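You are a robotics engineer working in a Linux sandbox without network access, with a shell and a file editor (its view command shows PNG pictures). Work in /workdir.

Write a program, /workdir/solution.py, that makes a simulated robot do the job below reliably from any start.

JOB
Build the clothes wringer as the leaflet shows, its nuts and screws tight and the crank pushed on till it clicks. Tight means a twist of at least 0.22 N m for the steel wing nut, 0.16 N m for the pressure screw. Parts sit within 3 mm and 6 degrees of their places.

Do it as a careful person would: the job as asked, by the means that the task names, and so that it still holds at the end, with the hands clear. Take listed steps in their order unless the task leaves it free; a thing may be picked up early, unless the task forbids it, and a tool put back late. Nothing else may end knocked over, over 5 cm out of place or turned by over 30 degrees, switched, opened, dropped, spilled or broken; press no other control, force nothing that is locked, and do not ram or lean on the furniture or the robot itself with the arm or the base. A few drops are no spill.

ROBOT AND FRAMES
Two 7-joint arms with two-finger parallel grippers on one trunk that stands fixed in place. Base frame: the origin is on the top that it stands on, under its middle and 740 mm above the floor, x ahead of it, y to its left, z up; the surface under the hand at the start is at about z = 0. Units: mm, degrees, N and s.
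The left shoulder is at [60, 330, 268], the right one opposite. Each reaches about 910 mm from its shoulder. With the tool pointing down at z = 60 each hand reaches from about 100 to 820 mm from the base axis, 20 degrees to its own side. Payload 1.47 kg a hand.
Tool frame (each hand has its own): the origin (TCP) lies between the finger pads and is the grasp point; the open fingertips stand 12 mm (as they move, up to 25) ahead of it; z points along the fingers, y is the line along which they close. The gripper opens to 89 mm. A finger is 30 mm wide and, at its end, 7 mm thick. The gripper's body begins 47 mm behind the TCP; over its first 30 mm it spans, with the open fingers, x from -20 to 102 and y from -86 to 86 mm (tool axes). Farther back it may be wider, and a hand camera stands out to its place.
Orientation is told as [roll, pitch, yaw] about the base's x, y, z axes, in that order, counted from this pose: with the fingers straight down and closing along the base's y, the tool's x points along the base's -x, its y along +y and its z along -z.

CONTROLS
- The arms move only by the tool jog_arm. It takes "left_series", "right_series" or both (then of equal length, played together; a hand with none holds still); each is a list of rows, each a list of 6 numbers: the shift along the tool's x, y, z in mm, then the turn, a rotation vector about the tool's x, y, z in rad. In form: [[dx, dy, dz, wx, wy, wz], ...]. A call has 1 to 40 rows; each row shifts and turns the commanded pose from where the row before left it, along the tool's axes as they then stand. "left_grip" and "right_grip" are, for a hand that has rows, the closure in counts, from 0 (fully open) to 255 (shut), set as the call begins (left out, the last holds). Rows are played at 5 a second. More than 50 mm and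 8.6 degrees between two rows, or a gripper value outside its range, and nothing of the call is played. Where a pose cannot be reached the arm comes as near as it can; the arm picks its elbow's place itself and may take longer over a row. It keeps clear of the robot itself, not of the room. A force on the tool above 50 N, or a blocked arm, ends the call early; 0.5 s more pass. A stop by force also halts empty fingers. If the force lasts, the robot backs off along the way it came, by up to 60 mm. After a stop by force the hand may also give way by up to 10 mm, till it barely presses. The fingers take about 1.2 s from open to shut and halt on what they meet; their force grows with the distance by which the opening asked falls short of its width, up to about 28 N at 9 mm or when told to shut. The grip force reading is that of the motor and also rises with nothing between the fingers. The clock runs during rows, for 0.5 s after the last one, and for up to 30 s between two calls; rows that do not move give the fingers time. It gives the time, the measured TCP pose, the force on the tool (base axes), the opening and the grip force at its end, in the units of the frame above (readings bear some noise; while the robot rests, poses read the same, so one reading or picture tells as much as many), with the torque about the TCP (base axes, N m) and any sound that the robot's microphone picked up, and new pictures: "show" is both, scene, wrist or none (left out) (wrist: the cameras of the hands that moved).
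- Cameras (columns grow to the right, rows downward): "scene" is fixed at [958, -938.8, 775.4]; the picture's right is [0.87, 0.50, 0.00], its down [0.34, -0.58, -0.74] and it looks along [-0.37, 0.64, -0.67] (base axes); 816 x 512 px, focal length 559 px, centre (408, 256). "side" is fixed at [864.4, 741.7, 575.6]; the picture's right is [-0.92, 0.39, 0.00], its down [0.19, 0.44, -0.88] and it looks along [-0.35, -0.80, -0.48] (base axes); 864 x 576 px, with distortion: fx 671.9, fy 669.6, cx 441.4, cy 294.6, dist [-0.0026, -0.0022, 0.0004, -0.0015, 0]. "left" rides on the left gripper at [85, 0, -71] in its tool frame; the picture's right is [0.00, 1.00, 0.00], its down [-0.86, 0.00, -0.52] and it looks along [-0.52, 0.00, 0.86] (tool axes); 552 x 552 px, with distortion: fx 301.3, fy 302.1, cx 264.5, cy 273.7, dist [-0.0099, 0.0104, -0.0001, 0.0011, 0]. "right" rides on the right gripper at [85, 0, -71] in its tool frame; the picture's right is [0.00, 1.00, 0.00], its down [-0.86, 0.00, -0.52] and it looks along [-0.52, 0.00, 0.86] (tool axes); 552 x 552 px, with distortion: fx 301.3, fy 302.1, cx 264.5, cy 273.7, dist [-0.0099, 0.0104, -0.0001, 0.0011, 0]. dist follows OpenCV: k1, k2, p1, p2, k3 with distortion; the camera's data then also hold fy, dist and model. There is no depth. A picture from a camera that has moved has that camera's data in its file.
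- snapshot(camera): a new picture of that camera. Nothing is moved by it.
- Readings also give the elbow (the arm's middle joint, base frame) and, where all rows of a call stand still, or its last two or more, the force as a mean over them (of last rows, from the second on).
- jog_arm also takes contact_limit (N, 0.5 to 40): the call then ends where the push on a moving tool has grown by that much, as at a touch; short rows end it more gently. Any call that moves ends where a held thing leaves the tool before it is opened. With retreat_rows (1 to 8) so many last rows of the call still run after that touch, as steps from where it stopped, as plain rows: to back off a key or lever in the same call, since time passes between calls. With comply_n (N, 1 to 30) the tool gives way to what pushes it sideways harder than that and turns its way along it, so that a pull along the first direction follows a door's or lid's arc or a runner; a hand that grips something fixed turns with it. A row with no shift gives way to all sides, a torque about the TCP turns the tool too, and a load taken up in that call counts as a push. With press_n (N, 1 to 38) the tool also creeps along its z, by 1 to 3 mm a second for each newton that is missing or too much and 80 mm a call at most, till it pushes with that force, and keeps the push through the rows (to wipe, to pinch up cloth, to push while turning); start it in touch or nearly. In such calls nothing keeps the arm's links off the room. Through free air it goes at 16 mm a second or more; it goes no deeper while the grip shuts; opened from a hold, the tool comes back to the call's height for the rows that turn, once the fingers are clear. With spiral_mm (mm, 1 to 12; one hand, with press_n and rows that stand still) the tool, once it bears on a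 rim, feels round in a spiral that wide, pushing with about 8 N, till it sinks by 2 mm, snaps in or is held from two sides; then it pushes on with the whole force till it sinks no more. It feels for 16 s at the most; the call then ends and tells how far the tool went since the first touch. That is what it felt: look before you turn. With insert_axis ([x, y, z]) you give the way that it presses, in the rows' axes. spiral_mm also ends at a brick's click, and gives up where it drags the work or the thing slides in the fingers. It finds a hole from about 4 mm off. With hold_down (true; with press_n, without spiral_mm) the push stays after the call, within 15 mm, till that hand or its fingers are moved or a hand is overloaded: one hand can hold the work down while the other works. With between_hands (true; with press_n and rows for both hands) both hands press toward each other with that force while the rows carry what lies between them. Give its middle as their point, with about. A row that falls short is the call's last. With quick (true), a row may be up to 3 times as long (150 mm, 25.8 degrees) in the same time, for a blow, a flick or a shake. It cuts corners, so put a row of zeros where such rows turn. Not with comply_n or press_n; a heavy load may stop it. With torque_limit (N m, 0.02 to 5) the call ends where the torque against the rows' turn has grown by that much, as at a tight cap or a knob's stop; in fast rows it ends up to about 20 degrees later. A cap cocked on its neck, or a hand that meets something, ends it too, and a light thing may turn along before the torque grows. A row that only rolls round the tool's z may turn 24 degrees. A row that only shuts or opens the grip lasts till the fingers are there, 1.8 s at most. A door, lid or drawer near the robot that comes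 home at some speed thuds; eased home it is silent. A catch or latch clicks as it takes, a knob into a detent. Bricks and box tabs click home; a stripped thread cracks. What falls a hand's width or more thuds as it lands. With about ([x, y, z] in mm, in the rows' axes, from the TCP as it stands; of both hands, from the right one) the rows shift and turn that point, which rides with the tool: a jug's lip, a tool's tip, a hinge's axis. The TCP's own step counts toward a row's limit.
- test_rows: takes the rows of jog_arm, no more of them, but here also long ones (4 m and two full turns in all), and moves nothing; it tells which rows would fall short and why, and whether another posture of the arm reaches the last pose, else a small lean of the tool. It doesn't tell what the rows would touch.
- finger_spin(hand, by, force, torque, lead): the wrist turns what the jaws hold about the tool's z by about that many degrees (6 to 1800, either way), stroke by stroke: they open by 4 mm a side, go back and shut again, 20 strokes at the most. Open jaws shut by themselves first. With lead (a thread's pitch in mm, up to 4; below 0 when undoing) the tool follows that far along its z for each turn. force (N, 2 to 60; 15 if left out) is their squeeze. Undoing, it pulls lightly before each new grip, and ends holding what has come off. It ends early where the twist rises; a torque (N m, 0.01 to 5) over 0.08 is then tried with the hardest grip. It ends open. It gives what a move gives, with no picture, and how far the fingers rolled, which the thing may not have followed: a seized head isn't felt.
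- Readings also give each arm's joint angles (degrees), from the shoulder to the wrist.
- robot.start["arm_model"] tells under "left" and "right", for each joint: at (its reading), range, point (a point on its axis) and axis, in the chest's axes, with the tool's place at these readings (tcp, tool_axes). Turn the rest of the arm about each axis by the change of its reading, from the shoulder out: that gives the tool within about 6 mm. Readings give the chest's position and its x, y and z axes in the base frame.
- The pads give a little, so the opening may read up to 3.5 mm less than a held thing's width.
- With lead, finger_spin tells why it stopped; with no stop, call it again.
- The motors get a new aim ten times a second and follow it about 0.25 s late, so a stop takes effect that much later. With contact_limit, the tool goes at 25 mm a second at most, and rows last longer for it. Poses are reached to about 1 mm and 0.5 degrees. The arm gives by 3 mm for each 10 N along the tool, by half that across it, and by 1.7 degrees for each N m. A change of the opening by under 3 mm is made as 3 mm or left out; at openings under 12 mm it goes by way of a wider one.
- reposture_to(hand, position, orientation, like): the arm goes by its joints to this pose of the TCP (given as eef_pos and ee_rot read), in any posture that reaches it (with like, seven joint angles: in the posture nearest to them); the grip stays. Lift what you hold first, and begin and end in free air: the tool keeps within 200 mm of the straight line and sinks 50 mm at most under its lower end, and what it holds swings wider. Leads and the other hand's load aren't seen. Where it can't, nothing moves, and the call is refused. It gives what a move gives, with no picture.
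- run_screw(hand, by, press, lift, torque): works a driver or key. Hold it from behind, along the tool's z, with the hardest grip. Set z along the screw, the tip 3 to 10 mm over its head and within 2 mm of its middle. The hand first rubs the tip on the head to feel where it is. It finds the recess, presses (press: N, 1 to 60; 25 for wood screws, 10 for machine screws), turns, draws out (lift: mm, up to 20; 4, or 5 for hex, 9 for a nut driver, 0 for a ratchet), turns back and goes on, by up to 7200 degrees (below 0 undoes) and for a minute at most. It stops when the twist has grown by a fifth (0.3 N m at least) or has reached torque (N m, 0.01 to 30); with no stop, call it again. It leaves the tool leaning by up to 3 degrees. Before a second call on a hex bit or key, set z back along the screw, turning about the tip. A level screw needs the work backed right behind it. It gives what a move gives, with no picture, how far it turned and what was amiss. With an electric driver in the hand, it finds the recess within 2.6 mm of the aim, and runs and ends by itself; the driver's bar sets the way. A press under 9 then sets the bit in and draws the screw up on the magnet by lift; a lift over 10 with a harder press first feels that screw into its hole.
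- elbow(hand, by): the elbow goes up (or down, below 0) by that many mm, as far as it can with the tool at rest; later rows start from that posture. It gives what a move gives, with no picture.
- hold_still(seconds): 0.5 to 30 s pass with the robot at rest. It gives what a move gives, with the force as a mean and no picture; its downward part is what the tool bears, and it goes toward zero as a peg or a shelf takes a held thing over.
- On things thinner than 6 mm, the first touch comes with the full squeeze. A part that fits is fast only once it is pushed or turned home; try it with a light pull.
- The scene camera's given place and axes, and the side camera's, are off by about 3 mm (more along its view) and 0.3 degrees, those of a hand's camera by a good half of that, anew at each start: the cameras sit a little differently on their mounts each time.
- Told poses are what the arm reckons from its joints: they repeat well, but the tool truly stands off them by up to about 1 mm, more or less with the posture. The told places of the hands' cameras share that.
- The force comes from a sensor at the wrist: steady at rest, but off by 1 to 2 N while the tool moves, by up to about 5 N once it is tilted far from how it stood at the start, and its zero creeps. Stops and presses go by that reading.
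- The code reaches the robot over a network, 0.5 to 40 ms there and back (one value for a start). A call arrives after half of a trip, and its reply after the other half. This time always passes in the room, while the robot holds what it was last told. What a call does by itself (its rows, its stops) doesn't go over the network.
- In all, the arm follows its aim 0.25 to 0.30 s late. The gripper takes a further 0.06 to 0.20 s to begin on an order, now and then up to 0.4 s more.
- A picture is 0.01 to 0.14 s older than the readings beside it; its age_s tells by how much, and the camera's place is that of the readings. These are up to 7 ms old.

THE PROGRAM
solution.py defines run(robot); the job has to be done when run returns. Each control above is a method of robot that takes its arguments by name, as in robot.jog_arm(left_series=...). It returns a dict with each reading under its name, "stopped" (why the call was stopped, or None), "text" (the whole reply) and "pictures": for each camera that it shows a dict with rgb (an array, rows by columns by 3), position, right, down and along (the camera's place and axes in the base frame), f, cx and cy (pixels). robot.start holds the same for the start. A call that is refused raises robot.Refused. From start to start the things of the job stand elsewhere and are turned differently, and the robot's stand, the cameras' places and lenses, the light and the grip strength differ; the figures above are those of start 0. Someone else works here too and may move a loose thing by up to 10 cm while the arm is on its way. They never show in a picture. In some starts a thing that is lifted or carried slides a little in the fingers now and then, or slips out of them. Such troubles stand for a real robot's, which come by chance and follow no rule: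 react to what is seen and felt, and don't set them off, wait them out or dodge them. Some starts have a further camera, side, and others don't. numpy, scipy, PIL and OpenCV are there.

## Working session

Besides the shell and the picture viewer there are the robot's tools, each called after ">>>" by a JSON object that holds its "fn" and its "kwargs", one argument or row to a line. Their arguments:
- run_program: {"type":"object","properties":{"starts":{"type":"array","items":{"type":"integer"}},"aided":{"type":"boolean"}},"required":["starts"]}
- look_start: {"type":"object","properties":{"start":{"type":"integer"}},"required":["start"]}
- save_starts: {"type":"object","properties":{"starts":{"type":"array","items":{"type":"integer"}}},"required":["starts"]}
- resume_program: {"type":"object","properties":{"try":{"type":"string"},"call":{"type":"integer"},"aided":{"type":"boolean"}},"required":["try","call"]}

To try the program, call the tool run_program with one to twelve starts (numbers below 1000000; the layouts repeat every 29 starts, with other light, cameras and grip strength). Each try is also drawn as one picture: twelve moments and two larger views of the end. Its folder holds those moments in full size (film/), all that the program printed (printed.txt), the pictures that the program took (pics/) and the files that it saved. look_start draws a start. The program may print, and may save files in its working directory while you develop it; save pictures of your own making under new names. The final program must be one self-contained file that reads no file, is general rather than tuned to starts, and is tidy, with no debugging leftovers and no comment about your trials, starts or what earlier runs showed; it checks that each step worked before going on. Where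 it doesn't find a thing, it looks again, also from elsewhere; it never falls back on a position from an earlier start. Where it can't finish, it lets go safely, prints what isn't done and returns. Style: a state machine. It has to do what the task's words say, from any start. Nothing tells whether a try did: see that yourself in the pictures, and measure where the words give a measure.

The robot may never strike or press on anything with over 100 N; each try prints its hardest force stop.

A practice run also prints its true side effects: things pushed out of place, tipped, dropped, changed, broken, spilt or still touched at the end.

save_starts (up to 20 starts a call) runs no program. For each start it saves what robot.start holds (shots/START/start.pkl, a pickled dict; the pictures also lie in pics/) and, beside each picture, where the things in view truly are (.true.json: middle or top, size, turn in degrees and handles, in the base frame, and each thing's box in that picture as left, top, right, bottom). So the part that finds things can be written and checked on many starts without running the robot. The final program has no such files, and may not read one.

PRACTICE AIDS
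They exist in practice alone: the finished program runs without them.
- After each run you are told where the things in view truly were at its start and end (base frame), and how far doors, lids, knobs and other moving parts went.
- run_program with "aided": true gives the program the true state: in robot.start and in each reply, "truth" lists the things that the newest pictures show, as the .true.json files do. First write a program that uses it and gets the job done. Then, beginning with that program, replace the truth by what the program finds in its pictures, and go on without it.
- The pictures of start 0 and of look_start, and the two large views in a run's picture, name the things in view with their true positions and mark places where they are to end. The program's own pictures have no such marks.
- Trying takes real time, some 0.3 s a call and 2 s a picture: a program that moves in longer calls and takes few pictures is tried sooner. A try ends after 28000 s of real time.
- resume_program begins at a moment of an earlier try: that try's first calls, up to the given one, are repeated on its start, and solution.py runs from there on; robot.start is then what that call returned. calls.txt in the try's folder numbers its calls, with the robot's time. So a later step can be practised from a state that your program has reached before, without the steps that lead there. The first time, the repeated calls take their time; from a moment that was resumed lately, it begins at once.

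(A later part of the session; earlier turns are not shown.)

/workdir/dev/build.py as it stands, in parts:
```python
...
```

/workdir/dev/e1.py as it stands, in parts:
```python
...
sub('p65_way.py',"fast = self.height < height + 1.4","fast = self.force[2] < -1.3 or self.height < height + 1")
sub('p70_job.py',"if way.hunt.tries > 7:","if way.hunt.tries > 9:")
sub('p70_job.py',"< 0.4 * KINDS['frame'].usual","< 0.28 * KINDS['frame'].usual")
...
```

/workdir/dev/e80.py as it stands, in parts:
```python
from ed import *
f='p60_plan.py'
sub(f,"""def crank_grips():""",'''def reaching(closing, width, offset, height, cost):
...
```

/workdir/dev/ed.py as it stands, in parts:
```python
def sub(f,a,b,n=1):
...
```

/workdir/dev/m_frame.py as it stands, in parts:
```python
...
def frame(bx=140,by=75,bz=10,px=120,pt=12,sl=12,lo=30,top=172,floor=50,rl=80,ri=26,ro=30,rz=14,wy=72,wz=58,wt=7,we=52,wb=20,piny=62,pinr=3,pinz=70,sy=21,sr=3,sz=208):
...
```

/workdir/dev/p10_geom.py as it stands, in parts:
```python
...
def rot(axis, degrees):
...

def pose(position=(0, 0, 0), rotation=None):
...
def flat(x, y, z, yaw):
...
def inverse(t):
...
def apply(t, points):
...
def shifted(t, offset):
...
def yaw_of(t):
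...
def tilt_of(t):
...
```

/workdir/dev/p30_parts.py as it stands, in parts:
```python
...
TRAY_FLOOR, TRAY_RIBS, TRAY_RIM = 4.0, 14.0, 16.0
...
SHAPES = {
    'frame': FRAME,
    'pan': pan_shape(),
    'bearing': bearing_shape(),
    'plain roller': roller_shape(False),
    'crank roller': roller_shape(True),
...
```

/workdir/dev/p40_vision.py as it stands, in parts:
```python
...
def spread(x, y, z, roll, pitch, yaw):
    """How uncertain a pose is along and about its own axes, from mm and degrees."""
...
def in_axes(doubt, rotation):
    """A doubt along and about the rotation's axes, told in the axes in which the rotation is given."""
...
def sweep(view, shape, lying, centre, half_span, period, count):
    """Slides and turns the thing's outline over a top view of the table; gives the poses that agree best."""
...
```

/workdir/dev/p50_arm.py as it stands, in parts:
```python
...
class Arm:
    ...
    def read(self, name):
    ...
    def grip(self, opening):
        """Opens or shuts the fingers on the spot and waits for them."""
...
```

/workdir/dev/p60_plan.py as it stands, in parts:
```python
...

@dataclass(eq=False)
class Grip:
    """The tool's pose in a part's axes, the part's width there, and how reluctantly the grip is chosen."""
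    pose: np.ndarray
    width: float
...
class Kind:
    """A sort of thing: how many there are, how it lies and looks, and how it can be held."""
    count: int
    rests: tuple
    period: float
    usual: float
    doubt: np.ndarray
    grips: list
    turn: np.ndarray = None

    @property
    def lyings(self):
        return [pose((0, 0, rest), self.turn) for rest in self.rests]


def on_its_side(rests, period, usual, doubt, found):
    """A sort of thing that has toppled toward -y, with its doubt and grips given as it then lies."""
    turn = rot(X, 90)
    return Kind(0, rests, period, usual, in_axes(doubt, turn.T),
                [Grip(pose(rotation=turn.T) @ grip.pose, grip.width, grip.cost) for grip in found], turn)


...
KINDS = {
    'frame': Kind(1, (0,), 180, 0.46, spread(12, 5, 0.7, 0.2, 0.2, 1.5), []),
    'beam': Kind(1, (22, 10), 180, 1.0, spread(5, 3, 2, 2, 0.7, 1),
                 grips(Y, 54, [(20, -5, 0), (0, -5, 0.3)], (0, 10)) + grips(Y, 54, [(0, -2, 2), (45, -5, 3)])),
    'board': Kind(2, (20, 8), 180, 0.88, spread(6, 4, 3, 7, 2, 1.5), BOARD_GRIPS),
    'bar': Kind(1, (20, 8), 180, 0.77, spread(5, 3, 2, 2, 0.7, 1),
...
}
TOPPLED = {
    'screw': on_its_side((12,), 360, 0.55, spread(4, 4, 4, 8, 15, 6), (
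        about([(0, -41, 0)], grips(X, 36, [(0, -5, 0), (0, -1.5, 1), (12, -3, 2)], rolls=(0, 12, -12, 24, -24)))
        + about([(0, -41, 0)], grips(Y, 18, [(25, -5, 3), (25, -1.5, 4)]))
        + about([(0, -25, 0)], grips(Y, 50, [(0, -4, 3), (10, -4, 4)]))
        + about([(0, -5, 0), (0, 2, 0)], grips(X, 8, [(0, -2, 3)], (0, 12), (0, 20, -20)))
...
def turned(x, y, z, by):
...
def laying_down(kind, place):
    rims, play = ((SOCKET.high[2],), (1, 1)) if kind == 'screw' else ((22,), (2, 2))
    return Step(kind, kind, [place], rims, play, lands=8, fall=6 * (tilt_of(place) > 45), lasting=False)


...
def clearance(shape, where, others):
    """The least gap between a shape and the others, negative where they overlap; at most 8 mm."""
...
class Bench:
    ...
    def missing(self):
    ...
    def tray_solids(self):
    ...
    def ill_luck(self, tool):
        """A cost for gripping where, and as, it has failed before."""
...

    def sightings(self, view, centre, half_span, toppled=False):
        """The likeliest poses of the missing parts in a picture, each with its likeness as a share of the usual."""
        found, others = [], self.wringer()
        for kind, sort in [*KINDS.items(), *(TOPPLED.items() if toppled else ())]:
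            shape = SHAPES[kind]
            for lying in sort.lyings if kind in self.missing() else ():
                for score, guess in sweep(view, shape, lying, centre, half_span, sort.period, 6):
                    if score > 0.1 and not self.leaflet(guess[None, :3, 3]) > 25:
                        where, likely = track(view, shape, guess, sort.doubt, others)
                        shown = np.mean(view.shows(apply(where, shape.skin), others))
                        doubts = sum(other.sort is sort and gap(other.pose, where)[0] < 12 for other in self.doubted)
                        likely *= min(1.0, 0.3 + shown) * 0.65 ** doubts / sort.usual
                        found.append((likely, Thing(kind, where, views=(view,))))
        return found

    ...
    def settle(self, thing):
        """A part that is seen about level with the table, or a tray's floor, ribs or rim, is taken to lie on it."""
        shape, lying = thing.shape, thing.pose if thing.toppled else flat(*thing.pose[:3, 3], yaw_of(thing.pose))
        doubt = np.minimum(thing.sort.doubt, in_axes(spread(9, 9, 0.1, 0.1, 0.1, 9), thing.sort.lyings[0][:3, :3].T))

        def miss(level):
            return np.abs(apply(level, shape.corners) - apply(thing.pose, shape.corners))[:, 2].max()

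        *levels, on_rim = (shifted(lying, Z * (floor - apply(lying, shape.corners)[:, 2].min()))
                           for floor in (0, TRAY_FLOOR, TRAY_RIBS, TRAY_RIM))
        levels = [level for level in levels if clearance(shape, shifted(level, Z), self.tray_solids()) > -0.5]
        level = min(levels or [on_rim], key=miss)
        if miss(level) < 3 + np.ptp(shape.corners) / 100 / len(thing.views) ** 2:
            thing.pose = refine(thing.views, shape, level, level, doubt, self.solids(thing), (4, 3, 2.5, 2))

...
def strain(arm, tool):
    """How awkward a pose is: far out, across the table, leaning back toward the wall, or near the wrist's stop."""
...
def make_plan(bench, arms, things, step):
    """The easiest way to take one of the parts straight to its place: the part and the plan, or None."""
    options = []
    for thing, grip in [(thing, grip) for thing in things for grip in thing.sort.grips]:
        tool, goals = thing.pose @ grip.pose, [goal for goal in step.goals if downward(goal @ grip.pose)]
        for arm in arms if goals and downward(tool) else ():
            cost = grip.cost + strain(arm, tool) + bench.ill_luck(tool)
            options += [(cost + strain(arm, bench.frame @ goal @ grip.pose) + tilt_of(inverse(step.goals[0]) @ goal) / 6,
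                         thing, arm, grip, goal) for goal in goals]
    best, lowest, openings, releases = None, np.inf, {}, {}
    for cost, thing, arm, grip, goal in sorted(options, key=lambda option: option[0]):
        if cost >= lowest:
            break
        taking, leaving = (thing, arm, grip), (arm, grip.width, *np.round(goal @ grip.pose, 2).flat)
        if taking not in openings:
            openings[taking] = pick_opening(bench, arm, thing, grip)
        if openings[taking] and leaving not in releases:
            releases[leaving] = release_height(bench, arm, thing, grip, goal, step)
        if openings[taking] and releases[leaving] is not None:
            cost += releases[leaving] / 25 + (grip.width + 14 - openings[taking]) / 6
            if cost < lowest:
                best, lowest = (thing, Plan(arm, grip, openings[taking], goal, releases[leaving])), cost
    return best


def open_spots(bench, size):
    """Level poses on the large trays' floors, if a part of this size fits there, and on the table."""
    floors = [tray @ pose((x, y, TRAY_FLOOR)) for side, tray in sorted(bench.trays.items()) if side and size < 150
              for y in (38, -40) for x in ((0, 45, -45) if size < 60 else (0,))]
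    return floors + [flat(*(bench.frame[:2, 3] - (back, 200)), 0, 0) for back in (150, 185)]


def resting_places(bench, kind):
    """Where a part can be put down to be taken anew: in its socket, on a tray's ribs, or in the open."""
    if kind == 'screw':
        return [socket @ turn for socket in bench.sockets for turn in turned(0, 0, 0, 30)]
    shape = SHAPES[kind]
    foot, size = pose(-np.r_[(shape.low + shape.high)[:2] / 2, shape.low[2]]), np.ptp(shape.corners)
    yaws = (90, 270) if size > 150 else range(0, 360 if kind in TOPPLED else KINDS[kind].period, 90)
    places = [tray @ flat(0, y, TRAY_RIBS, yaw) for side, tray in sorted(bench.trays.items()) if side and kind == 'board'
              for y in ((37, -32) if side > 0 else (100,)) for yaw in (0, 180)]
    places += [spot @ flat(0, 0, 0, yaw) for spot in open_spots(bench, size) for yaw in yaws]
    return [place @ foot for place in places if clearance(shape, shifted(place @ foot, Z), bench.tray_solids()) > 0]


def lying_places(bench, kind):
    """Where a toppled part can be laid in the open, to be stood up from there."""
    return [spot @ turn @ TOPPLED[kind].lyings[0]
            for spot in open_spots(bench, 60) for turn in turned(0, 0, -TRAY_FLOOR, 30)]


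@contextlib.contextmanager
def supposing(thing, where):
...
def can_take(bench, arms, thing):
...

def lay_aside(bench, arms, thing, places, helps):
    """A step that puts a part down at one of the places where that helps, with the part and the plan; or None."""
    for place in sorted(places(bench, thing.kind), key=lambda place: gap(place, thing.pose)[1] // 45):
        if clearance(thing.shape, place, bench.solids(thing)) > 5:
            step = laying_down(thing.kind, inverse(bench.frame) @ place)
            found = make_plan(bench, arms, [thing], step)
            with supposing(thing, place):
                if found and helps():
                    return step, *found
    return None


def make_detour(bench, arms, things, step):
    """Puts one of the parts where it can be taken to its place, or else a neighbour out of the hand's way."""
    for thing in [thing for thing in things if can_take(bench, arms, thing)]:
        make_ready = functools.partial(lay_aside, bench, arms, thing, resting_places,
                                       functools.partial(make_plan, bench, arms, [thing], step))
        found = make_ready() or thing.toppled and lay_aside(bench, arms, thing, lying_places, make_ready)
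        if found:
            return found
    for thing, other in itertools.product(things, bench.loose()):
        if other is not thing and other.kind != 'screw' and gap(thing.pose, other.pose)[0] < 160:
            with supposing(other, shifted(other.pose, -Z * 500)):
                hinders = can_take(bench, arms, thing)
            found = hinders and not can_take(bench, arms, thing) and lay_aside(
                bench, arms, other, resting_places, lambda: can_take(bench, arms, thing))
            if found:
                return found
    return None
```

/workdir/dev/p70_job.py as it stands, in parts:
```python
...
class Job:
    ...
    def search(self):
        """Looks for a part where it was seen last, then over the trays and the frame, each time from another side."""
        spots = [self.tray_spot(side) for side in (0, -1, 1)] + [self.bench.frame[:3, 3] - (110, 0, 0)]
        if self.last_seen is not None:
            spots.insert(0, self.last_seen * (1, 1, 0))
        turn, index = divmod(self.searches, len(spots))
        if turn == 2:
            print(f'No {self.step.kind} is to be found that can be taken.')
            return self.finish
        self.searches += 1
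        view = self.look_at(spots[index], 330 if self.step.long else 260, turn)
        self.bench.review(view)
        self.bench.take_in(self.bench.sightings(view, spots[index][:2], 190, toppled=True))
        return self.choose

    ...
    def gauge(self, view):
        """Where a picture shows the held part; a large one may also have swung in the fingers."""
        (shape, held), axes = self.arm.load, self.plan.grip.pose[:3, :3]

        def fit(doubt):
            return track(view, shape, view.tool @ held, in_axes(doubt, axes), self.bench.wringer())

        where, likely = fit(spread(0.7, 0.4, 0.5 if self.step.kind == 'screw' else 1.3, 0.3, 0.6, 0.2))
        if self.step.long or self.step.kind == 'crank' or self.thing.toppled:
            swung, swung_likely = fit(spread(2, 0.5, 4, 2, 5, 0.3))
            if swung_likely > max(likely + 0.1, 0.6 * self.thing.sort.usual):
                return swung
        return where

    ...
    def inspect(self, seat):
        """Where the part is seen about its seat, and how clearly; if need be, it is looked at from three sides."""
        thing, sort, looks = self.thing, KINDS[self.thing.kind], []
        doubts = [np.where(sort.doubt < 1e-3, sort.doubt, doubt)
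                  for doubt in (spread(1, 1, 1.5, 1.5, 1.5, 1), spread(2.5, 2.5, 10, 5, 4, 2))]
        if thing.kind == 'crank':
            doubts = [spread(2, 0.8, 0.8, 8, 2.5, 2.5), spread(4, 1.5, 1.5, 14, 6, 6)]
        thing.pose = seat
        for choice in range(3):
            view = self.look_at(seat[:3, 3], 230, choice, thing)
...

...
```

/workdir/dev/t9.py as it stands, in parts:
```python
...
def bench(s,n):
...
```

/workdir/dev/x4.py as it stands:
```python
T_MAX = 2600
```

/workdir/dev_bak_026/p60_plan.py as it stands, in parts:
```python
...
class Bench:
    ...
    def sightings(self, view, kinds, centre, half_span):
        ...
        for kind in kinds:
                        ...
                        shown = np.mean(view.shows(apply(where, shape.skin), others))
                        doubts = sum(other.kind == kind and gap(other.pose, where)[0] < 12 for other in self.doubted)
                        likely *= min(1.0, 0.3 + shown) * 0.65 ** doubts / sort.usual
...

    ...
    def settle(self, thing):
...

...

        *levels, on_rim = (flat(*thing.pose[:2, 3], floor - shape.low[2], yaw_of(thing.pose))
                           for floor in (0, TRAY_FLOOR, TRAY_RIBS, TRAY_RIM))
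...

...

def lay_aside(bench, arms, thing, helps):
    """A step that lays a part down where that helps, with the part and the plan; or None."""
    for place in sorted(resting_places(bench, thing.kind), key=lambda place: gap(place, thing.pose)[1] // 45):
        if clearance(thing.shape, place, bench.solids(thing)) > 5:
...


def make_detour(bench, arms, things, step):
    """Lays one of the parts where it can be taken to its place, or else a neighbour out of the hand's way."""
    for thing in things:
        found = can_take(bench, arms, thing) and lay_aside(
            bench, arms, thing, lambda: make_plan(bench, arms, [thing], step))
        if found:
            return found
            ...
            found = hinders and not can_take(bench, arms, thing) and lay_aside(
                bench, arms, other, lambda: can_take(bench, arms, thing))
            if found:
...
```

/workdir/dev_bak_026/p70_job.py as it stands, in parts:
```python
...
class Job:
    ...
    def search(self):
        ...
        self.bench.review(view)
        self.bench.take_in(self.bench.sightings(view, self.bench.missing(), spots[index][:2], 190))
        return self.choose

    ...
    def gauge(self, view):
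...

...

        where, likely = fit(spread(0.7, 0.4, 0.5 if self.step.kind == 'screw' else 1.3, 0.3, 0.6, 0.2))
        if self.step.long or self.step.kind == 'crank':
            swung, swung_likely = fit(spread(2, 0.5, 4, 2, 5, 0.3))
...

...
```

```bash
cd /workdir; cp -r dev dev_bak_027_toppled; cd dev; cat ed.py; cat > e90.py <<'EOF'
from ed import *
f='p60_plan.py'
sub(f,"""    grips: list
    turn: np.ndarray = None

    @property
    def lyings(self):
        return [pose((0, 0, rest), self.turn) for rest in self.rests]


def on_its_side(rests, period, usual, doubt, found):
    \"\"\"A sort of thing that has toppled toward -y, with its doubt and grips given as it then lies.\"\"\"
    turn = rot(X, 90)
    return Kind(0, rests, period, usual, in_axes(doubt, turn.T),
                [Grip(pose(rotation=turn.T) @ grip.pose, grip.width, grip.cost) for grip in found], turn)
""","""    grips: list
""")
s=open(f).read()
a=s.index("TOPPLED = {"); b=s.index("\n\n@dataclass\nclass Step")
s=s[:a]+s[b:]
open(f,'w').write(s)
sub(f,"lands=8, fall=6 * (tilt_of(place) > 45), lasting=False)","lands=8, lasting=False)")
sub(f,"""    @property
    def toppled(self):
        return self.kind in TOPPLED and tilt_of(self.pose) > 45

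    @property
    def sort(self):
        return (TOPPLED if self.toppled else KINDS)[self.kind]
""","""    @property
    def sort(self):
        return KINDS[self.kind]
""")
sub(f,"def sightings(self, view, centre, half_span, toppled=False):","def sightings(self, view, centre, half_span):")
sub(f,"""        for kind, sort in [*KINDS.items(), *(TOPPLED.items() if toppled else ())]:
            shape = SHAPES[kind]
            for lying in sort.lyings if kind in self.missing() else ():
                for score, guess in sweep(view, shape, lying, centre, half_span, sort.period, 6):""",
"""        for kind in self.missing():
            sort, shape = KINDS[kind], SHAPES[kind]
            for rest in sort.rests:
                for score, guess in sweep(view, shape, pose(Z * rest), centre, half_span, sort.period, 6):""")
sub(f,"other.sort is sort and","other.kind == kind and")
sub(f,"""        shape, lying = thing.shape, thing.pose if thing.toppled else flat(*thing.pose[:3, 3], yaw_of(thing.pose))
        doubt = np.minimum(thing.sort.doubt, in_axes(spread(9, 9, 0.1, 0.1, 0.1, 9), thing.sort.lyings[0][:3, :3].T))
""","""        shape, doubt = thing.shape, np.minimum(thing.sort.doubt, spread(9, 9, 0.1, 0.1, 0.1, 9))
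""")
sub(f,"(shifted(lying, Z * (floor - apply(lying, shape.corners)[:, 2].min()))","(flat(*thing.pose[:2, 3], floor - shape.low[2], yaw_of(thing.pose))")
s=open(f).read()
a=s.index("def open_spots("); b=s.index("@contextlib.contextmanager")
s=s[:a]+'''def resting_places(bench, kind):
    """Where a part can be put down to be taken anew: in its socket, on a tray's ribs or floor, or on the table."""
    if kind == 'screw':
        return [socket @ turn for socket in bench.sockets for turn in turned(0, 0, 0, 30)]
    shape, trays = SHAPES[kind], [(side, tray) for side, tray in sorted(bench.trays.items()) if side]
    foot, size = pose(-np.r_[(shape.low + shape.high)[:2] / 2, shape.low[2]]), np.ptp(shape.corners)
    yaws = (90, 270) if size > 150 else range(0, max(KINDS[kind].period, 90), 90)
    places = [flat(*(bench.frame[:2, 3] - (back, 200)), 0, yaw) for back in (150, 185) for yaw in yaws]
    if kind == 'board':
        places = [tray @ flat(0, y, TRAY_RIBS, yaw) for side, tray in trays
                  for y in ((37, -32) if side > 0 else (100,)) for yaw in (0, 180)] + places
    elif size < 150:
        places = [tray @ flat(x, y, TRAY_FLOOR, yaw) for _, tray in trays for y in (38, -40)
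                  for x in ((0, 45, -45) if size < 60 else (0,)) for yaw in yaws] + places
    return [place @ foot for place in places if clearance(shape, shifted(place @ foot, Z), bench.tray_solids()) > 0]


'''+s[b:]
open(f,'w').write(s)
sub(f,'''def lay_aside(bench, arms, thing, places, helps):
    """A step that puts a part down at one of the places where that helps, with the part and the plan; or None."""
    for place in sorted(places(bench, thing.kind), key''','''def lay_aside(bench, arms, thing, helps):
    """A step that puts a part down where that helps, with the part and the plan; or None."""
    for place in sorted(resting_places(bench, thing.kind), key''')
sub(f,"""    for thing in [thing for thing in things if can_take(bench, arms, thing)]:
        make_ready = functools.partial(lay_aside, bench, arms, thing, resting_places,
                                       functools.partial(make_plan, bench, arms, [thing], step))
        found = make_ready() or thing.toppled and lay_aside(bench, arms, thing, lying_places, make_ready)
""","""    for thing in things:
        found = can_take(bench, arms, thing) and lay_aside(
            bench, arms, thing, lambda: make_plan(bench, arms, [thing], step))
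""")
sub(f,"bench, arms, other, resting_places, lambda","bench, arms, other, lambda")
sub(f,"""            cost = grip.cost + strain(arm, tool) + bench.ill_luck(tool)
            options += [(cost + strain(arm, bench.frame @ goal @ grip.pose) + tilt_of(inverse(step.goals[0]) @ goal) / 6,
                         thing, arm, grip, goal) for goal in goals]
""","""            cost = grip.cost + strain(arm, tool) + bench.ill_luck(tool)
            for goal in goals:
                awkward = strain(arm, bench.frame @ goal @ grip.pose) + tilt_of(inverse(step.goals[0]) @ goal) / 6
                options.append((cost + awkward, thing, arm, grip, goal))
""")
f='p70_job.py'
sub(f,"spots[index][:2], 190, toppled=True)","spots[index][:2], 190)")
sub(f," or self.step.kind == 'crank' or self.thing.toppled:"," or self.step.kind == 'crank':")
EOF
python e90.py; grep -n "lyings\|TOPPLED\|toppled\|in_axes" p*.py fake.py tail.py; awk 'length>120 {print FILENAME": "FNR}' p*.py; diff ../dev_bak_026/p60_plan.py p60_plan.py
```

```text
def sub(f,a,b,n=1):
    s=open(f).read(); assert s.count(a)>=1,(f,a); assert n==0 or s.count(a)==n,(f,a,s.count(a)); open(f,'w').write(s.replace(a,b))
def between(f,a,b,new):
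    s=open(f).read(); i=s.index(a); j=s.index(b,i) if b else len(s); open(f,'w').write(s[:i]+new+s[j:])
p40_vision.py:153:def in_axes(doubt, rotation):
p70_job.py:236:            return track(view, shape, view.tool @ held, in_axes(doubt, axes), self.bench.wringer())
58,61d57
<     @property
<     def lyings(self):
<         return [pose((0, 0, rest)) for rest in self.rests]
< 
159c155,156
<     return Step(kind, kind, [place], (22,), (2, 2), lands=6, lasting=False)
---
>     rims, play = ((SOCKET.high[2],), (1, 1)) if kind == 'screw' else ((22,), (2, 2))
>     return Step(kind, kind, [place], rims, play, lands=8, lasting=False)
198a196,199
>     @property
>     def sort(self):
>         return KINDS[self.kind]
> 
224a226
>     sockets: where the screws stood at first.
230c232,233
<         self.frame, self.things, self.trays, self.doubted, self.failed = np.eye(4), [], {}, [], []
---
>         self.frame, self.things, self.trays = np.eye(4), [], {}
>         self.sockets, self.doubted, self.failed = [], [], []
298c301,302
<         return clearance(hand, tool, self.solids(but) + self.tray_solids()) > margin
---
>         sockets = [(SOCKET, socket) for socket in self.sockets]
>         return clearance(hand, tool, self.solids(but) + self.tray_solids() + sockets) > margin
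309,310c313,314
<     def sightings(self, view, kinds, centre, half_span):
<         """The likeliest poses of some kinds of thing in a picture, each with its likeness as a share of the usual."""
---
>     def sightings(self, view, centre, half_span):
>         """The likeliest poses of the missing parts in a picture, each with its likeness as a share of the usual."""
312c316
<         for kind in kinds:
---
>         for kind in self.missing():
314,315c318,319
<             for lying in sort.lyings:
<                 for score, guess in sweep(view, shape, lying, centre, half_span, sort.period, 6):
---
>             for rest in sort.rests:
>                 for score, guess in sweep(view, shape, pose(Z * rest), centre, half_span, sort.period, 6):
326c330
<         sort, others = KINDS[thing.kind], self.solids(thing)
---
>         sort, others = thing.sort, self.solids(thing)
338c342
<         shape, doubt = thing.shape, np.minimum(KINDS[thing.kind].doubt, spread(9, 9, 0.1, 0.1, 0.1, 9))
---
>         shape, doubt = thing.shape, np.minimum(thing.sort.doubt, spread(9, 9, 0.1, 0.1, 0.1, 9))
384a389,392
> def downward(tool):
>     return tool[2, 2] < -0.55
> 
> 
400c408
<     if tool[2, 2] > -0.55 or not all(bench.reachable(arm, at) for at in (way[0], way[-1])):
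---
>     if not downward(tool) or not all(bench.reachable(arm, at) for at in (way[0], way[-1])):
418c426
<     if outside[2, 2] > -0.55 or not all(bench.reachable(arm, at) for at in (outside, tool(0))):
---
>     if not all(bench.reachable(arm, at) for at in (outside, tool(0))):
434,437c442,448
<     for thing, arm, grip in itertools.product(things, arms, KINDS[step.kind].grips):
<         cost = grip.cost + strain(arm, thing.pose @ grip.pose) + bench.ill_luck(thing.pose @ grip.pose)
<         options += [(cost + strain(arm, bench.frame @ goal @ grip.pose) + tilt_of(inverse(step.goals[0]) @ goal) / 6,
<                      thing, arm, grip, goal) for goal in step.goals]
---
>     for thing, grip in [(thing, grip) for thing in things for grip in thing.sort.grips]:
>         tool, goals = thing.pose @ grip.pose, [goal for goal in step.goals if downward(goal @ grip.pose)]
>         for arm in arms if goals and downward(tool) else ():
>             cost = grip.cost + strain(arm, tool) + bench.ill_luck(tool)
>             for goal in goals:
>                 awkward = strain(arm, bench.frame @ goal @ grip.pose) + tilt_of(inverse(step.goals[0]) @ goal) / 6
>                 options.append((cost + awkward, thing, arm, grip, goal))
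455c466,468
<     """Where a part can be laid down to be taken anew: on a tray's ribs or floor, or on the table."""
---
>     """Where a part can be put down to be taken anew: in its socket, on a tray's ribs or floor, or on the table."""
>     if kind == 'screw':
>         return [socket @ turn for socket in bench.sockets for turn in turned(0, 0, 0, 30)]
477c490
<     return any(pick_opening(bench, arm, thing, grip) for arm in arms for grip in KINDS[thing.kind].grips)
---
>     return any(pick_opening(bench, arm, thing, grip) for arm in arms for grip in thing.sort.grips)
481c494
<     """A step that lays a part down where that helps, with the part and the plan; or None."""
---
>     """A step that puts a part down where that helps, with the part and the plan; or None."""
493c506
<     """Lays one of the parts where it can be taken to its place, or else a neighbour out of the hand's way."""
---
>     """Puts one of the parts where it can be taken to its place, or else a neighbour out of the hand's way."""
```

```bash
cd /workdir/dev; cat p10_geom.py p50_arm.py; cat fake.py | head -150
```

```text
"""Builds the clothes wringer in the leaflet's order, with two arms and the cameras on their hands.

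The parts are found by fitting solid models of them to the edges in the pictures. Each one is measured
again in the hand, brought to its place, put in by feel and looked at afterwards. The class Job at the
end of the file is the state machine. Lengths are in mm, angles in degrees, forces in N and torques in N m.
"""
import contextlib
import functools
import itertools
import re
from dataclasses import dataclass

import cv2
import numpy as np
from scipy import fft
from scipy.spatial.transform import Rotation

X, Y, Z = np.eye(3)
DOWN = np.diag([-1.0, 1.0, -1.0])


# ---------------------------------------------------------------- poses

def rot(axis, degrees):
    return Rotation.from_rotvec(np.radians(degrees) * np.asarray(axis, float)).as_matrix()


def pose(position=(0, 0, 0), rotation=None):
    result = np.eye(4)
    result[:3, 3] = position
    if rotation is not None:
        result[:3, :3] = rotation
    return result


def flat(x, y, z, yaw):
    return pose((x, y, z), rot(Z, yaw))


def inverse(t):
    return pose(-t[:3, :3].T @ t[:3, 3], t[:3, :3].T)


def apply(t, points):
    return np.asarray(points, float) @ t[:3, :3].T + t[:3, 3]


def shifted(t, offset):
    return pose(t[:3, 3] + offset, t[:3, :3])


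def twist(step):
    """The pose for a small shift (mm) and turn (rad)."""
    return pose(step[:3], Rotation.from_rotvec(step[3:]).as_matrix())


def untwist(t):
    return np.r_[t[:3, 3], Rotation.from_matrix(t[:3, :3]).as_rotvec()]


def yaw_of(t):
    return float(np.degrees(np.arctan2(t[1, 0], t[0, 0])))


def tilt_of(t):
    return float(np.degrees(np.arccos(np.clip(t[2, 2], -1, 1))))


def wrap(degrees, period=360.0):
    return (degrees + period / 2) % period - period / 2


def gap(a, b):
    """Distance (mm) and angle (degrees) between two poses."""
    step = untwist(inverse(a) @ b)
    return float(np.linalg.norm(step[:3])), float(np.degrees(np.linalg.norm(step[3:])))


def unit(v):
    v = np.asarray(v, float)
    return v / np.maximum(np.linalg.norm(v, axis=-1, keepdims=True), 1e-9)
# ---------------------------------------------------------------- the arms

class Setback(Exception):
    """A step did not work out as it should."""


def upright(position, yaw, pitch=0.0):
    """A tool pose with the fingers down, pitched so that the camera looks more steeply."""
    return pose(position, rot(Z, yaw) @ rot(Y, pitch) @ DOWN)


def lean_and_yaw(tool):
    """Splits a tool's orientation into its lean from straight down (rotation vector) and its yaw."""
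    axis = np.cross(-Z, tool[:3, 2])
    lean = unit(axis) * np.arctan2(np.linalg.norm(axis), -tool[2, 2])
    return lean, yaw_of(Rotation.from_rotvec(-lean).as_matrix() @ tool[:3, :3] @ DOWN)


def paced(poses, pace, turn):
    """Takes poses from a finely drawn path at most `pace` mm and `turn` degrees apart, easing in and out."""
    steps = np.array([untwist(inverse(a) @ b) for a, b in zip(poses, poses[1:])])
    effort = np.maximum(np.linalg.norm(steps[:, :3], axis=1) / pace,
                        np.degrees(np.linalg.norm(steps[:, 3:], axis=1)) / turn)
    marks = np.r_[0, np.cumsum(effort + 1e-9)]
    ramp = max(1.0, pace / 10)
    for count in itertools.count(1):
        speeds = np.minimum(1, np.minimum(np.arange(1, count + 1), np.arange(count, 0, -1)) / ramp)
        if speeds.sum() >= marks[-1] - 1e-6:
            break
    places = np.interp(np.cumsum(speeds) / speeds.sum() * marks[-1], marks, np.arange(len(marks)))
    indices = np.minimum(places.astype(int), len(steps) - 1)
    return [poses[i] @ twist(steps[i] * (place - i)) for i, place in zip(indices, places)]


def nearest(path, tool):
    """The pose on a path that lies nearest to the given one."""
    fine = [a @ twist(untwist(inverse(a) @ b) * share)
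            for a, b in zip(path, path[1:]) for share in np.linspace(0, 1, 17)]
    return min(fine, key=lambda near: np.hypot(*gap(near, tool)))


class Chain:
    """An arm's joints, to tell beforehand whether and how it reaches a pose with its elbow up."""

    def __init__(self, model, chest):
        self.at, self.limits = np.array(model['at']), np.array(model['range'])
        self.axes, self.points = unit(model['axis']) @ chest[:3, :3].T, apply(chest, model['point'])
        self.tool = chest @ pose(model['tcp'], np.array(model['tool_axes']).T)
        self.shoulder = self.points[0]

    def forward(self, angles):
        """The tool's pose, and each joint's axis and point."""
        turns = Rotation.from_rotvec(self.axes * np.radians(angles - self.at)[:, None]).as_matrix()
        moved, axes, points = np.eye(4), [], []
        for turn, axis, point in zip(turns, self.axes, self.points):
            axes.append(moved[:3, :3] @ axis)
            points.append(apply(moved, point))
            moved = moved @ pose(point - turn @ point, turn)
        return moved @ self.tool, np.array(axes), np.array(points)

    def links(self, angles):
        """The centres of balls, 40 mm in radius, that fill the wrist and the forearm."""
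        _, axes, points = self.forward(angles)
        return points[5] - np.array([(0, -10), (0, 50), (55, 58), (110, 35), (172, 0)]) @ axes[4:6]

    def bearing(self, tool):
        """The direction of the wrist from the shoulder."""
        wrist = apply(tool, (0, 0, -247)) - self.shoulder
        return float(np.degrees(np.arctan2(wrist[1], wrist[0])))

    def winding(self, tool):
        """How far the wrist is turned from its stop, from 0 to 360."""
        return (lean_and_yaw(tool)[1] - self.bearing(tool)) % 360

    def wound_yaw(self, tool):
        """The tool's yaw, counted so that going evenly between two values never crosses the wrist's stop."""
        return self.bearing(tool) + self.winding(tool)

    def stretch(self, tool):
        """How much of its length the arm needs."""
        wrist = apply(tool, (0, 0, -247)) - self.shoulder
        return float(np.hypot(np.hypot(*wrist[:2]) + 76 * tool[2, 2], wrist[2]) / 649)

    def solve(self, tool):
        """The joint angles for a pose, or None if it is out of reach or near a joint's stop."""
        if self.stretch(tool) > 0.965 or not 15 < self.winding(tool) < 345:
            return None
        angles = np.array([0.0, 15, 0, 85, 0, 70, 0])
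        now, axes, _ = self.forward(angles)
        angles[0] = axes[0, 2] * (self.bearing(tool) - self.bearing(now))
        angles[6] = axes[6, 2] * (self.winding(tool) - self.winding(now))
        free = [0, 1, 3, 4, 5, 6]
        for _ in range(25):
            now, axes, points = self.forward(angles)
            miss = np.r_[(tool - now)[:3, 3] / 300, Rotation.from_matrix(tool[:3, :3] @ now[:3, :3].T).as_rotvec()]
            if np.linalg.norm(miss) < 3e-3:
                within = np.all((angles > self.limits[:, 0] + 12) & (angles < self.limits[:, 1] - 12))
                return angles if within and angles[5] > 12 and abs(angles[4]) < 100 else None
            rates = np.c_[np.cross(axes, now[:3, 3] - points) / 300, axes][free].T
            step = np.degrees(np.linalg.solve(rates.T @ rates + 1e-4 * np.eye(6), rates.T @ miss))
            angles[free] += step * min(1.0, 25 / np.abs(step).max())
        return None


class Arm:
    """One arm with its gripper and camera.

    aim: the pose that it was last told.
    mount: how its camera is off from its given place.
    shift: what makes its readings agree with those of the other arm.
    load: the shape that it holds, and that shape's pose in the tool's axes.
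    """

    def __init__(self, robot, side, readings):
        self.robot, self.side, self.readings = robot, side, readings
        chest = pose(readings['chest position'], np.array(readings['chest axes']).T)
        self.chain = Chain(readings['arm_model'][side], chest)
        self.mount, self.shift, self.load = np.eye(4), np.eye(4), None
        self.aim, self.told_opening = self.pose, self.opening

    def read(self, name):
        return np.array(self.readings[f'{self.side}_{name}'], float)

    @property
    def pose(self):
        turn = Rotation.from_euler('xyz', self.read('ee_rot'), degrees=True).as_matrix()
        return self.shift @ pose(self.read('eef_pos'), turn @ DOWN)

    @property
    def opening(self):
        return float(self.read('grip_width'))

    @property
    def wrench(self):
        """Force and torque on the tool, in the base's axes."""
        averaged = f'{self.side}_mean force' in self.readings
        return np.r_[self.read('mean force' if averaged else 'ft_force'), self.read('wrist_torque')]

    def holds(self, width):
        return max(width - 4, width / 2) < self.opening < width + 2.5

    def rebase(self, shift):
        self.shift, self.aim = shift @ self.shift, shift @ self.aim

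    def call(self, control, **arguments):
        reply = getattr(self.robot, control)(**arguments)
        for key in [key for key in self.readings if key.endswith('mean force')]:
            del self.readings[key]
        self.readings.update(reply)
        return reply

    def play(self, poses, opening=None, rest=0, **options):
        """Goes through the poses and stays for `rest` rows; tells why it was stopped, if it was."""
        poses = list(poses) + [poses[-1] if len(poses) else self.aim] * rest
        if opening is not None:
            options[f'{self.side}_grip'], self.told_opening = closure(opening), opening
        for first in range(0, len(poses), 40):
            path = [self.aim] + poses[first:first + 40]
            rows = [np.round(untwist(inverse(a) @ b), 6).tolist() for a, b in zip(path, path[1:])]
            stopped = self.call('jog_arm', **{f'{self.side}_series': rows}, **options)['stopped']
            if stopped and "on the row's line" not in stopped:
                self.aim = self.pose
            else:
                self.aim = nearest(path, self.pose) if stopped else path[-1]
            if stopped:
                return stopped
        return None

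    def way_to(self, goal, pace=30.0, turn=7.0, start=None):
        start = self.aim if start is None else start
        way = untwist(inverse(start) @ goal)
        return paced([start @ twist(way * share) for share in np.linspace(0, 1, 9)], pace, turn)

    def line(self, goal, pace=30.0, turn=7.0, **options):
        return self.play(self.way_to(goal, pace, turn), **options)

    def move(self, goal, pace=30.0, **options):
        """Goes straight through free air."""
        stopped = self.line(goal, pace, **options)
        if stopped:
            raise Setback(f'the {self.side} arm was stopped: {stopped}')

    def grip(self, opening):
        """Opens or shuts the fingers on the spot and waits for them."""
        self.play([], opening, rest=2)

    def travel(self, goal, ceiling, opening=None):
        """Goes to a pose over everything in the way; ceiling(points) is the height that the points must keep."""
        start, body = self.aim, hand_shape(int(min(89, max(self.told_opening, self.opening, opening or 0)))).skin[::3]
        if self.load:
            body = np.vstack([body, apply(self.load[1], self.load[0].skin)])
        ends = [np.r_[end[:3, 3], lean_and_yaw(end)[0], self.chain.wound_yaw(end)] for end in (start, goal)]
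        ways = np.linspace(*ends, 40)
        path = [pose(way[:3], Rotation.from_rotvec(way[3:6]).as_matrix() @ rot(Z, way[6]) @ DOWN) for way in ways]
        needs = np.array([way[2] + np.max(ceiling(spots) - spots[:, 2])
                          for way, spots in zip(ways, (apply(tool, body) for tool in path))])
        stride = max(np.linalg.norm(ways[1, :2] - ways[0, :2]), 2 * abs(ways[1, 6] - ways[0, 6]), 0.5)
        apart = np.maximum(np.abs(np.arange(40)[:, None] - np.arange(40)) - 1, 0) * stride
        heights = np.maximum(ways[:, 2], np.max(needs - 1.5 * apart, 1))
        path = [start] + [shifted(tool, Z * (height - tool[2, 3])) for tool, height in zip(path, heights)] + [goal]
        stopped = self.play(paced(path, 36.0 if self.load else 48.0, 8.2), opening, rest=1)
        if not stopped and np.any(np.greater(gap(self.pose, goal), (2.5, 0.7))):
            self.play([], rest=2)
            self.aim = self.pose
            stopped = self.line(goal, rest=2)
        if stopped or np.any(np.greater(gap(self.pose, goal), (5, 2))):
            self.aim = self.pose
            raise Setback(f'the {self.side} arm did not arrive: {stopped or "it fell short"}')
        self.raise_elbow()

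    def raise_elbow(self):
        """Keeps the elbow from drifting aside, where it would meet the wall or the leaflet."""
        angles = self.chain.solve(self.aim)
        sag = 0 if angles is None else self.chain.forward(angles)[2][3, 2] - self.read('elbow')[2]
        if sag > 15:
            self.call('elbow', hand=self.side, by=float(sag))

    def unwind(self, goal):
        """Goes by its joints to a pose in free air, with the elbow up and the wrist unwound."""
        told = inverse(self.shift) @ goal
        orientation = Rotation.from_matrix(told[:3, :3] @ DOWN).as_euler('xyz', degrees=True)
        stopped = self.call('reposture_to', hand=self.side, position=told[:3, 3].tolist(),
                            orientation=orientation.tolist(), like=self.chain.solve(goal).tolist())['stopped']
        self.aim = self.pose if stopped else goal

    def look(self):
        picture = self.robot.snapshot(camera=self.side)['pictures'][self.side]
        return View(picture, self.opening, self.mount, self.shift)
"""kinematic dry run with saved pictures only for exceptions in the code"""
import sys,os,pickle,numpy as np
s=int(sys.argv[1]); P=float((sys.argv+[1e-9])[2]); np.random.seed(int((sys.argv+[0,0])[3])); os.makedirs(f'/tmp/fake_start{s}',exist_ok=True); os.chdir(f'/tmp/fake_start{s}')
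G={'__name__':'sol'}; exec(compile(open('/workdir/solution.py').read(),'solution.py','exec'),G); globals().update({k:v for k,v in G.items() if not k.startswith('__')})
d=pickle.load(open(f'/workdir/shots/{s}/start.pkl','rb'))
class R:
    class Refused(Exception): pass
    start=d
    def __init__(s): s.r={k:v for k,v in d.items() if k!='pictures'}; s.p={h:Arm(None,h,d).pose for h in('left','right')}; s.r['t']=0
    def out(s):
        for h,p in s.p.items(): s.r[h+'_eef_pos']=p[:3,3]; s.r[h+'_ee_rot']=Rotation.from_matrix(p[:3,:3]@DOWN).as_euler('xyz',degrees=True)
        st=G['DEV'].get('state',('',))[0]
        for h in s.p:
            s.r[h+'_ft_force']=np.array([0,0,-4.*(st=='thread')]); s.r[h+'_wrist_torque']=np.array([0,0,.5*(st=='tighten' and np.random.rand()<.15)]); s.r[h+'_elbow']=[0,0,900]
        return dict(s.r,stopped=None,text='heard: snap' if st=='press_crank' and np.random.rand()<.2 else '')
    def jog_arm(s,**k):
        for h in s.p:
            for r in k.get(h+'_series',[]):
                a=np.degrees(np.linalg.norm(r[3:])); assert np.linalg.norm(r[:3])<=50 and (a<=8.6 or a<=24 and np.linalg.norm(r[:5])<1e-4),r
                s.p[h]=s.p[h]@twist(np.array(r)); s.r['t']+=.2
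            if h+'_grip' in k:
                w=np.interp(-k[h+'_grip'],[-255,-245,-230,-210,-180,-150,-120,-90,-60,-30,0],(0,3.2,7.6,16,26,36.8,46.8,58,68,78.8,88.8))
                s.r[h+'_grip_width']=(w if G['DEV']['state'][0]!='take' else 0) or (JOB[0].plan.grip.width if G['DEV']['state'][0]!='press_crank' else 0)
        s.r['t']+=.5; o=s.out(); u=np.random.rand()/P
        if u<.3: o['stopped']='the arm was blocked'
        elif u<.6:
            o['stopped']='the held thing left the tool'
            for h in s.p:
                if h+'_series' in k: s.r[h+'_grip_width']=o[h+'_grip_width']=0.
        elif u<2 and 'contact_limit' in k: o['stopped']="the force changed by as much as was asked; on the row's line"
        elif u<2.1 and u>2: raise s.Refused('no')
        return o
    def elbow(s,**k): return s.out()
    def reposture_to(s,hand,position,orientation,like): s.p[hand]=pose(position,Rotation.from_euler('xyz',orientation,degrees=True).as_matrix()@DOWN); return s.out()
    def snapshot(s,camera):
        c=s.p[camera]@CAMERA; return dict(pictures={camera:dict(d['pictures'][camera],position=c[:3,3],right=c[:3,0],down=c[:3,1],along=c[:3,2])})
JOB=[]
def ff(self):
    JOB.append(self); S=pickle.load(open(f'/workdir/runs/009_start{s}/shots.pkl','rb')); t=[t for t in S[0]['truth0'] if t['name']=='wringer frame'][0]
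    F=flat(*t['centre'][:2],0,t['yaw']%180); b=self.bench=Bench(); b.set_frame(F); self.frame_known=self.surveyed=True; sg=[]
    for i,c in ((2,(520,F[1,3]+330)),(3,(520,F[1,3]-330)),(4,(630,F[1,3]))):
        v=View(S[i]['pic'],88,np.eye(4),np.eye(4)); v.no=0; b.add_tray(v,{2:1,3:-1,4:0}[i],c); sg+=b.sightings(v,c,200)
    b.take_in(sg); orig=[(t.kind,t.pose) for t in b.things]
    b.sockets=[t.pose for t in b.loose('screw')]
    def sight(_,view,*a,**kw): return [(1.,Thing(k,p,views=(view,))) for k,p in orig if k in _.missing()]
    G['Bench'].sightings=sight
    G['track']=lambda v,sh,g,*a:(g,1. if np.random.rand()>3*P else .1); G['_refine']=lambda v,sh,w,p,d,o=(),r=():w; G['likeness']=lambda *a:1.
    return self.choose
G['Job'].find_frame=ff; G['Way'].holds_fast=lambda s:np.random.rand()>10*P;
G['run'](R())
```

```bash
cd /workdir/dev; python - <<'EOF'
from ed import *
sub('p70_job.py',"thing, sort, looks = self.thing, KINDS[self.thing.kind], []","thing, sort, looks = self.thing, self.thing.sort, []")
EOF
python build.py --extra x4.py; time python fake.py 1 | tail -5; cat fz.sh; cat tail.py
```

```text
2316 lines
END ('finish', None) calls 502 t 886.900000000051 real 48
for seed in $*; do for s in 1 5; do (o=$(timeout 280 python fake.py $s 0.0${seed:0:1} $seed 2>&1 | tail -1; grep -A32 Traceback /tmp/fake_start$s/log.txt | tail -6; grep -c Setback /tmp/fake_start$s/log.txt; grep -o "\] [a-z_]*:" /tmp/fake_start$s/log.txt | sort | uniq -c | tr -d '\n]' | tr -s ' '); echo "$o" ) & done; wait; done


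# ======== dev hooks
import pickle, os, glob, time, traceback
np.set_printoptions(precision=2, suppress=True, linewidth=170)
DEV = dict(calls=0, shots=[], n=0, last=None)
class _Robot:
    def __init__(s, r): s._r = r; s.start = r.start; s.Refused = r.Refused
    def __getattr__(s, k):
        f = getattr(s._r, k)
        def g(**a):
            DEV['calls'] += 1
            rep = f(**a)
            if k != 'snapshot':
                extra = [l for l in rep['text'].split('\n') if not l.startswith(('t:', 'left_', 'right_', 'chest', 'left joints', 'right joints')) and l.strip()]
                if any('leant' in e for e in extra): print('   joints', rep['left_joint angles'], rep['right_joint angles'])
                if k == 'elbow': print('   elbow', a, '->', rep[a['hand'] + '_elbow'])
                if extra or (rep['stopped'] and 'asked' not in rep['stopped']): print('   #%d' % DEV['calls'], k, (rep['stopped'] or '').replace("the force on the tool changed by as much as was asked; the commanded pose now lies on the row's line, as far along as the tool got", 'CONTACT'), [e[:200] for e in extra if rep['stopped'] is None or rep['stopped'] not in e])
                DEV['t'] = rep['t']; DEV['rep'] = rep
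                if rep['t'] > globals().get('T_MAX', 1e9): raise SystemError('dev time cap')
            if rep.get('truth'): DEV['truth'] = rep['truth']; DEV['truth_no'] = DEV['calls']
            return rep
        return g
_look = Arm.look
def _lk(s):
    pic = s.robot.snapshot(camera=s.side)['pictures'][s.side]
    v = View(pic, s.opening, s.mount, s.shift); v.no = DEV['calls']; v.side = s.side; v.file = os.path.abspath('v%04d.pkl' % v.no)
    pickle.dump(dict(pic=pic, opening=s.opening, mount=s.mount, shift=s.shift, side=s.side, state=DEV.get('state'), truth=DEV.get('truth') if DEV.get('truth_no') == v.no else None), open('v%04d.pkl' % v.no, 'wb'))
    return v
Arm.look = _lk
def _name(shape): return next((k for k, v in SHAPES.items() if v is shape), '?')
_refine = refine
def refine(views, shape, where, prior, doubt, others=(), *a, **k):
    out = _refine(views, shape, where, prior, doubt, others, *a, **k)
    if not DEV.get('quiet'):
        v = views[-1]
        DEV.setdefault('fits', []).append(dict(no=v.no, kind=_name(shape), where=out, prior=prior, doubt=doubt, others=[(_name(a), b) for a, b in others], state=DEV.get('state')))
        print('    fit v%d %s d' % (v.no, _name(shape)), untwist(inverse(prior) @ out) * [1, 1, 1, 57.3, 57.3, 57.3], 'like %.2f' % (likeness(v, shape, out, others) or -1))
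    return out
def _quiet(f):
    def g(*a, **k):
        q = DEV.get('quiet'); DEV['quiet'] = True
        try: return f(*a, **k)
        finally: DEV['quiet'] = q
    return g
_ti = Bench.take_in
def _take_in(s, sightings):
    before = list(s.things); _ti(s, sightings)
    print('    took in', [(t.kind, round(l, 2), t.pose[:3, 3].round().tolist()) for l, t in sightings if t in s.things and t not in before], 'missing', s.missing())
Bench.take_in = _take_in
_insp = Job.inspect
def _inspect(s, seat):
    w, l = _insp(s, seat); print('    INSPECT', s.step.name, 'like %.2f' % l, untwist(inverse(seat) @ w) * [1, 1, 1, 57.3, 57.3, 57.3]); return w, l
Job.inspect = _inspect
_vs = Vice.shift
def _vshift(s, shifts):
    _vs(s, shifts); print('    vice', np.round(shifts, 1).tolist(), s.forces.round(1).tolist(), [apply(a.pose, (-15.5, 0, fingertip(a.opening))).round(1).tolist() for a in s.arms])
Vice.shift = _vshift
Bench.sightings = _quiet(Bench.sightings); Bench.review = _quiet(Bench.review)
_travel = Arm.travel
def _tr(s, goal, *a, **k):
    _travel(s, goal, *a, **k); DEV.setdefault('elbow', []).append((DEV['calls'], s.side, s.read('elbow'))); DEV.setdefault('lag', []).append((DEV['calls'], s.side, untwist(inverse(goal) @ s.pose) * [1, 1, 1, 57.3, 57.3, 57.3], bool(s.load)))
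Arm.travel = _tr
_play = Way.play
def _wp(s, poses, opening=None, rest=2, **limit):
    out = _play(s, poses, opening, rest, **limit)
    print('     %s t%.0f h %.1f/%.1f' % ('STOP' if out else '    ', DEV.get('t', 0), s.height, s.told), 'off', s.offset.round(1), 'want', s.wanted.round(1), 'F', s.force.round(1), 'T', s.torque, ('spin %.0f w %.1f' % (s.spin, s.arm.opening)) if s.spin else '')
    return out
Way.play = _wp
_NM = {'drip pan': 'pan', 'brass bearing': 'bearing', 'saddle block': 'saddle', 'coil spring': 'spring', 'pressure bar': 'bar', 'top beam': 'beam', 'steel wing nut': 'nut', 'pressure screw': 'screw', 'feed board': 'board', 'wringer frame': 'frame'}
def _truth(job):
    if DEV.get('truth') and job.thing:
        c = [t for t in DEV['truth'] if _NM.get(t['name'], t['name']) == job.thing.kind]
        if c:
            t = min(c, key=lambda t: np.linalg.norm(np.array(t['centre']) - job.thing.pose[:3, 3]))
            f = [t for t in DEV['truth'] if t['name'] == 'wringer frame']
            print('    TRUTH', job.thing.kind, 'in frame', apply(inverse(job.bench.frame), t['centre']).round(1), 'yaw', t.get('yaw'), 'tilt', t.get('tilt'), 'minus mine', (t['centre'] - job.thing.pose[:3, 3]).round(1), 'frame err', f and (f[0]['centre'] - job.bench.frame[:3, 3])[:2].round(1), round(yaw_of(job.bench.frame), 1))
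def _dump(job):
    def enc(v):
        if isinstance(v, (Plan, Way)): return (type(v).__name__, v.arm.side, {k: x for k, x in vars(v).items() if k != 'arm'})
        return v
    d = dict(job={k: enc(v) for k, v in vars(job).items() if k not in ('robot', 'arms', 'left', 'right', 'todo')}, todo=[s.name for s in job.todo],
             arms={a.side: dict(aim=a.aim, mount=a.mount, shift=a.shift, load=a.load and (_name(a.load[0]), a.load[1]), told_opening=a.told_opening) for a in job.arms},
             readings={k: v for k, v in job.left.readings.items() if k not in ('pictures', 'truth')}, calls=DEV['calls'])
    return d
class _U(pickle.Unpickler):
    def find_class(s, m, n): return globals()[n] if n in ('Bench', 'Thing', 'Grip', 'Plan', 'Step') else super().find_class(m, n)
def _plain(o):
    if isinstance(o, View): return {'__view': getattr(o, 'file', None)}
    if type(o).__name__ in ('Bench', 'Thing', 'Grip', 'Step', 'Hunt'):
        if id(o) not in _plain.m: _plain.m[id(o)] = {'__cls': type(o).__name__}; _plain.m[id(o)].update({k: _plain(v) for k, v in vars(o).items()})
        return _plain.m[id(o)]
    if isinstance(o, dict): return {k: _plain(v) for k, v in o.items()}
    if isinstance(o, (list, tuple)): return type(o)(_plain(v) for v in o)
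    return o
def _view(f):
    d = pickle.load(open(f, 'rb')); v = View(d['pic'], d['opening'], d['mount'], d['shift']); v.file = f; v.no = int(f[-8:-4]); return v
def _unplain(o):
    if isinstance(o, dict) and '__view' in o: return _view(os.path.join(os.path.dirname(RESUME), os.path.basename(o['__view'])) if not os.path.exists(o['__view']) else o['__view'])
    if isinstance(o, dict) and '__cls' in o:
        if id(o) not in _unplain.m:
            x = object.__new__(globals()[o['__cls']]); _unplain.m[id(o)] = x
            vars(x).update({k: _unplain(v) for k, v in o.items() if k != '__cls'})
        return _unplain.m[id(o)]
    if isinstance(o, dict): return {k: _unplain(v) for k, v in o.items()}
    if isinstance(o, (list, tuple)): return type(o)(_unplain(v) for v in o)
    return o
def _wrap(name):
    f = getattr(Job, name)
    def g(s):
        DEV['state'] = (name, s.todo[0].name if s.todo else None)
        _plain.m = {}
        pickle.dump(dict(_plain(_dump(s)), state=name), open('s%04d.pkl' % DEV['calls'], 'wb'))
        pickle.dump(DEV.get('fits', []), open('fits.pkl', 'wb'))
        print('[%d t=%.0f r=%.0f] %s: %s' % (DEV['calls'], DEV.get('t', 0), time.time() - DEV['t0'], name, DEV['state'][1]),
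              (s.plan.arm.side, s.plan.grip.pose[:3, 3], round(s.plan.grip.cost, 1), s.plan.opening, s.plan.release, s.step.lasting, round(tilt_of(s.plan.goal))) if name == 'approach' else (s.arm.opening, s.arm.wrench) if name == 'carry' else '')
        if STOP and (name, DEV['state'][1]) == STOP: return None
        out = f(s)
        if name in ('check', 'approach'): _truth(s)
        return out
    g.__name__ = name
    setattr(Job, name, g)
for _n in STATES: _wrap(_n) if hasattr(Job, _n) else None
def run(robot):
    import contextlib
    with open('log.txt', 'w', buffering=1) as log, contextlib.redirect_stdout(log): _run(robot)
    print(open('log.txt').read().strip().split('\n')[-1])
def _run(robot):
    DEV['t0'] = time.time()
    r = _Robot(robot); first = None
    if RESUME:
        _unplain.m = {}; raw = pickle.load(open(RESUME, 'rb')); d = _unplain(raw)
        r.start = {**d['readings'], **robot.start}; DEV['calls'] = d['calls']
    job = Job(r)
    if RESUME:
        for k, v in d['job'].items():
            if isinstance(v, tuple) and v and isinstance(v[0], str) and v[0] in ('Plan', 'Way'):
                o = object.__new__(globals()[v[0]]); vars(o).update(v[2], arm=getattr(job, v[1])); v = o
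            setattr(job, k, v)
        job.todo = [s for s in STEPS if s.name in d['todo']]
        if job.step and job.step.lasting and job.todo and job.step.name == job.todo[0].name: job.step = job.todo[0]
        if job.way: job.way.step = job.step
        for a in job.arms:
            vars(a).update(d['arms'][a.side]); a.load = a.load and (SHAPES[a.load[0]], a.load[1])
        Job.wake = lambda s: getattr(s, FIRST or d['state'])
    try:
        if 'EXTRA' in globals(): EXTRA(job)
        job.run()
    except Exception:
        traceback.print_exc(file=__import__('sys').stdout)
    pickle.dump(DEV.get('fits', []), open('fits.pkl', 'wb'))
    pickle.dump(DEV.get('lag', []), open('lag.pkl', 'wb')); pickle.dump(DEV.get('elbow', []), open('elbow.pkl', 'wb'))
    print('END', DEV.get('state'), 'calls', DEV['calls'], 't', DEV.get('t'), 'real', round(time.time() - DEV['t0']))
real	0m49.365s
user	0m48.468s
sys	0m0.682s
```

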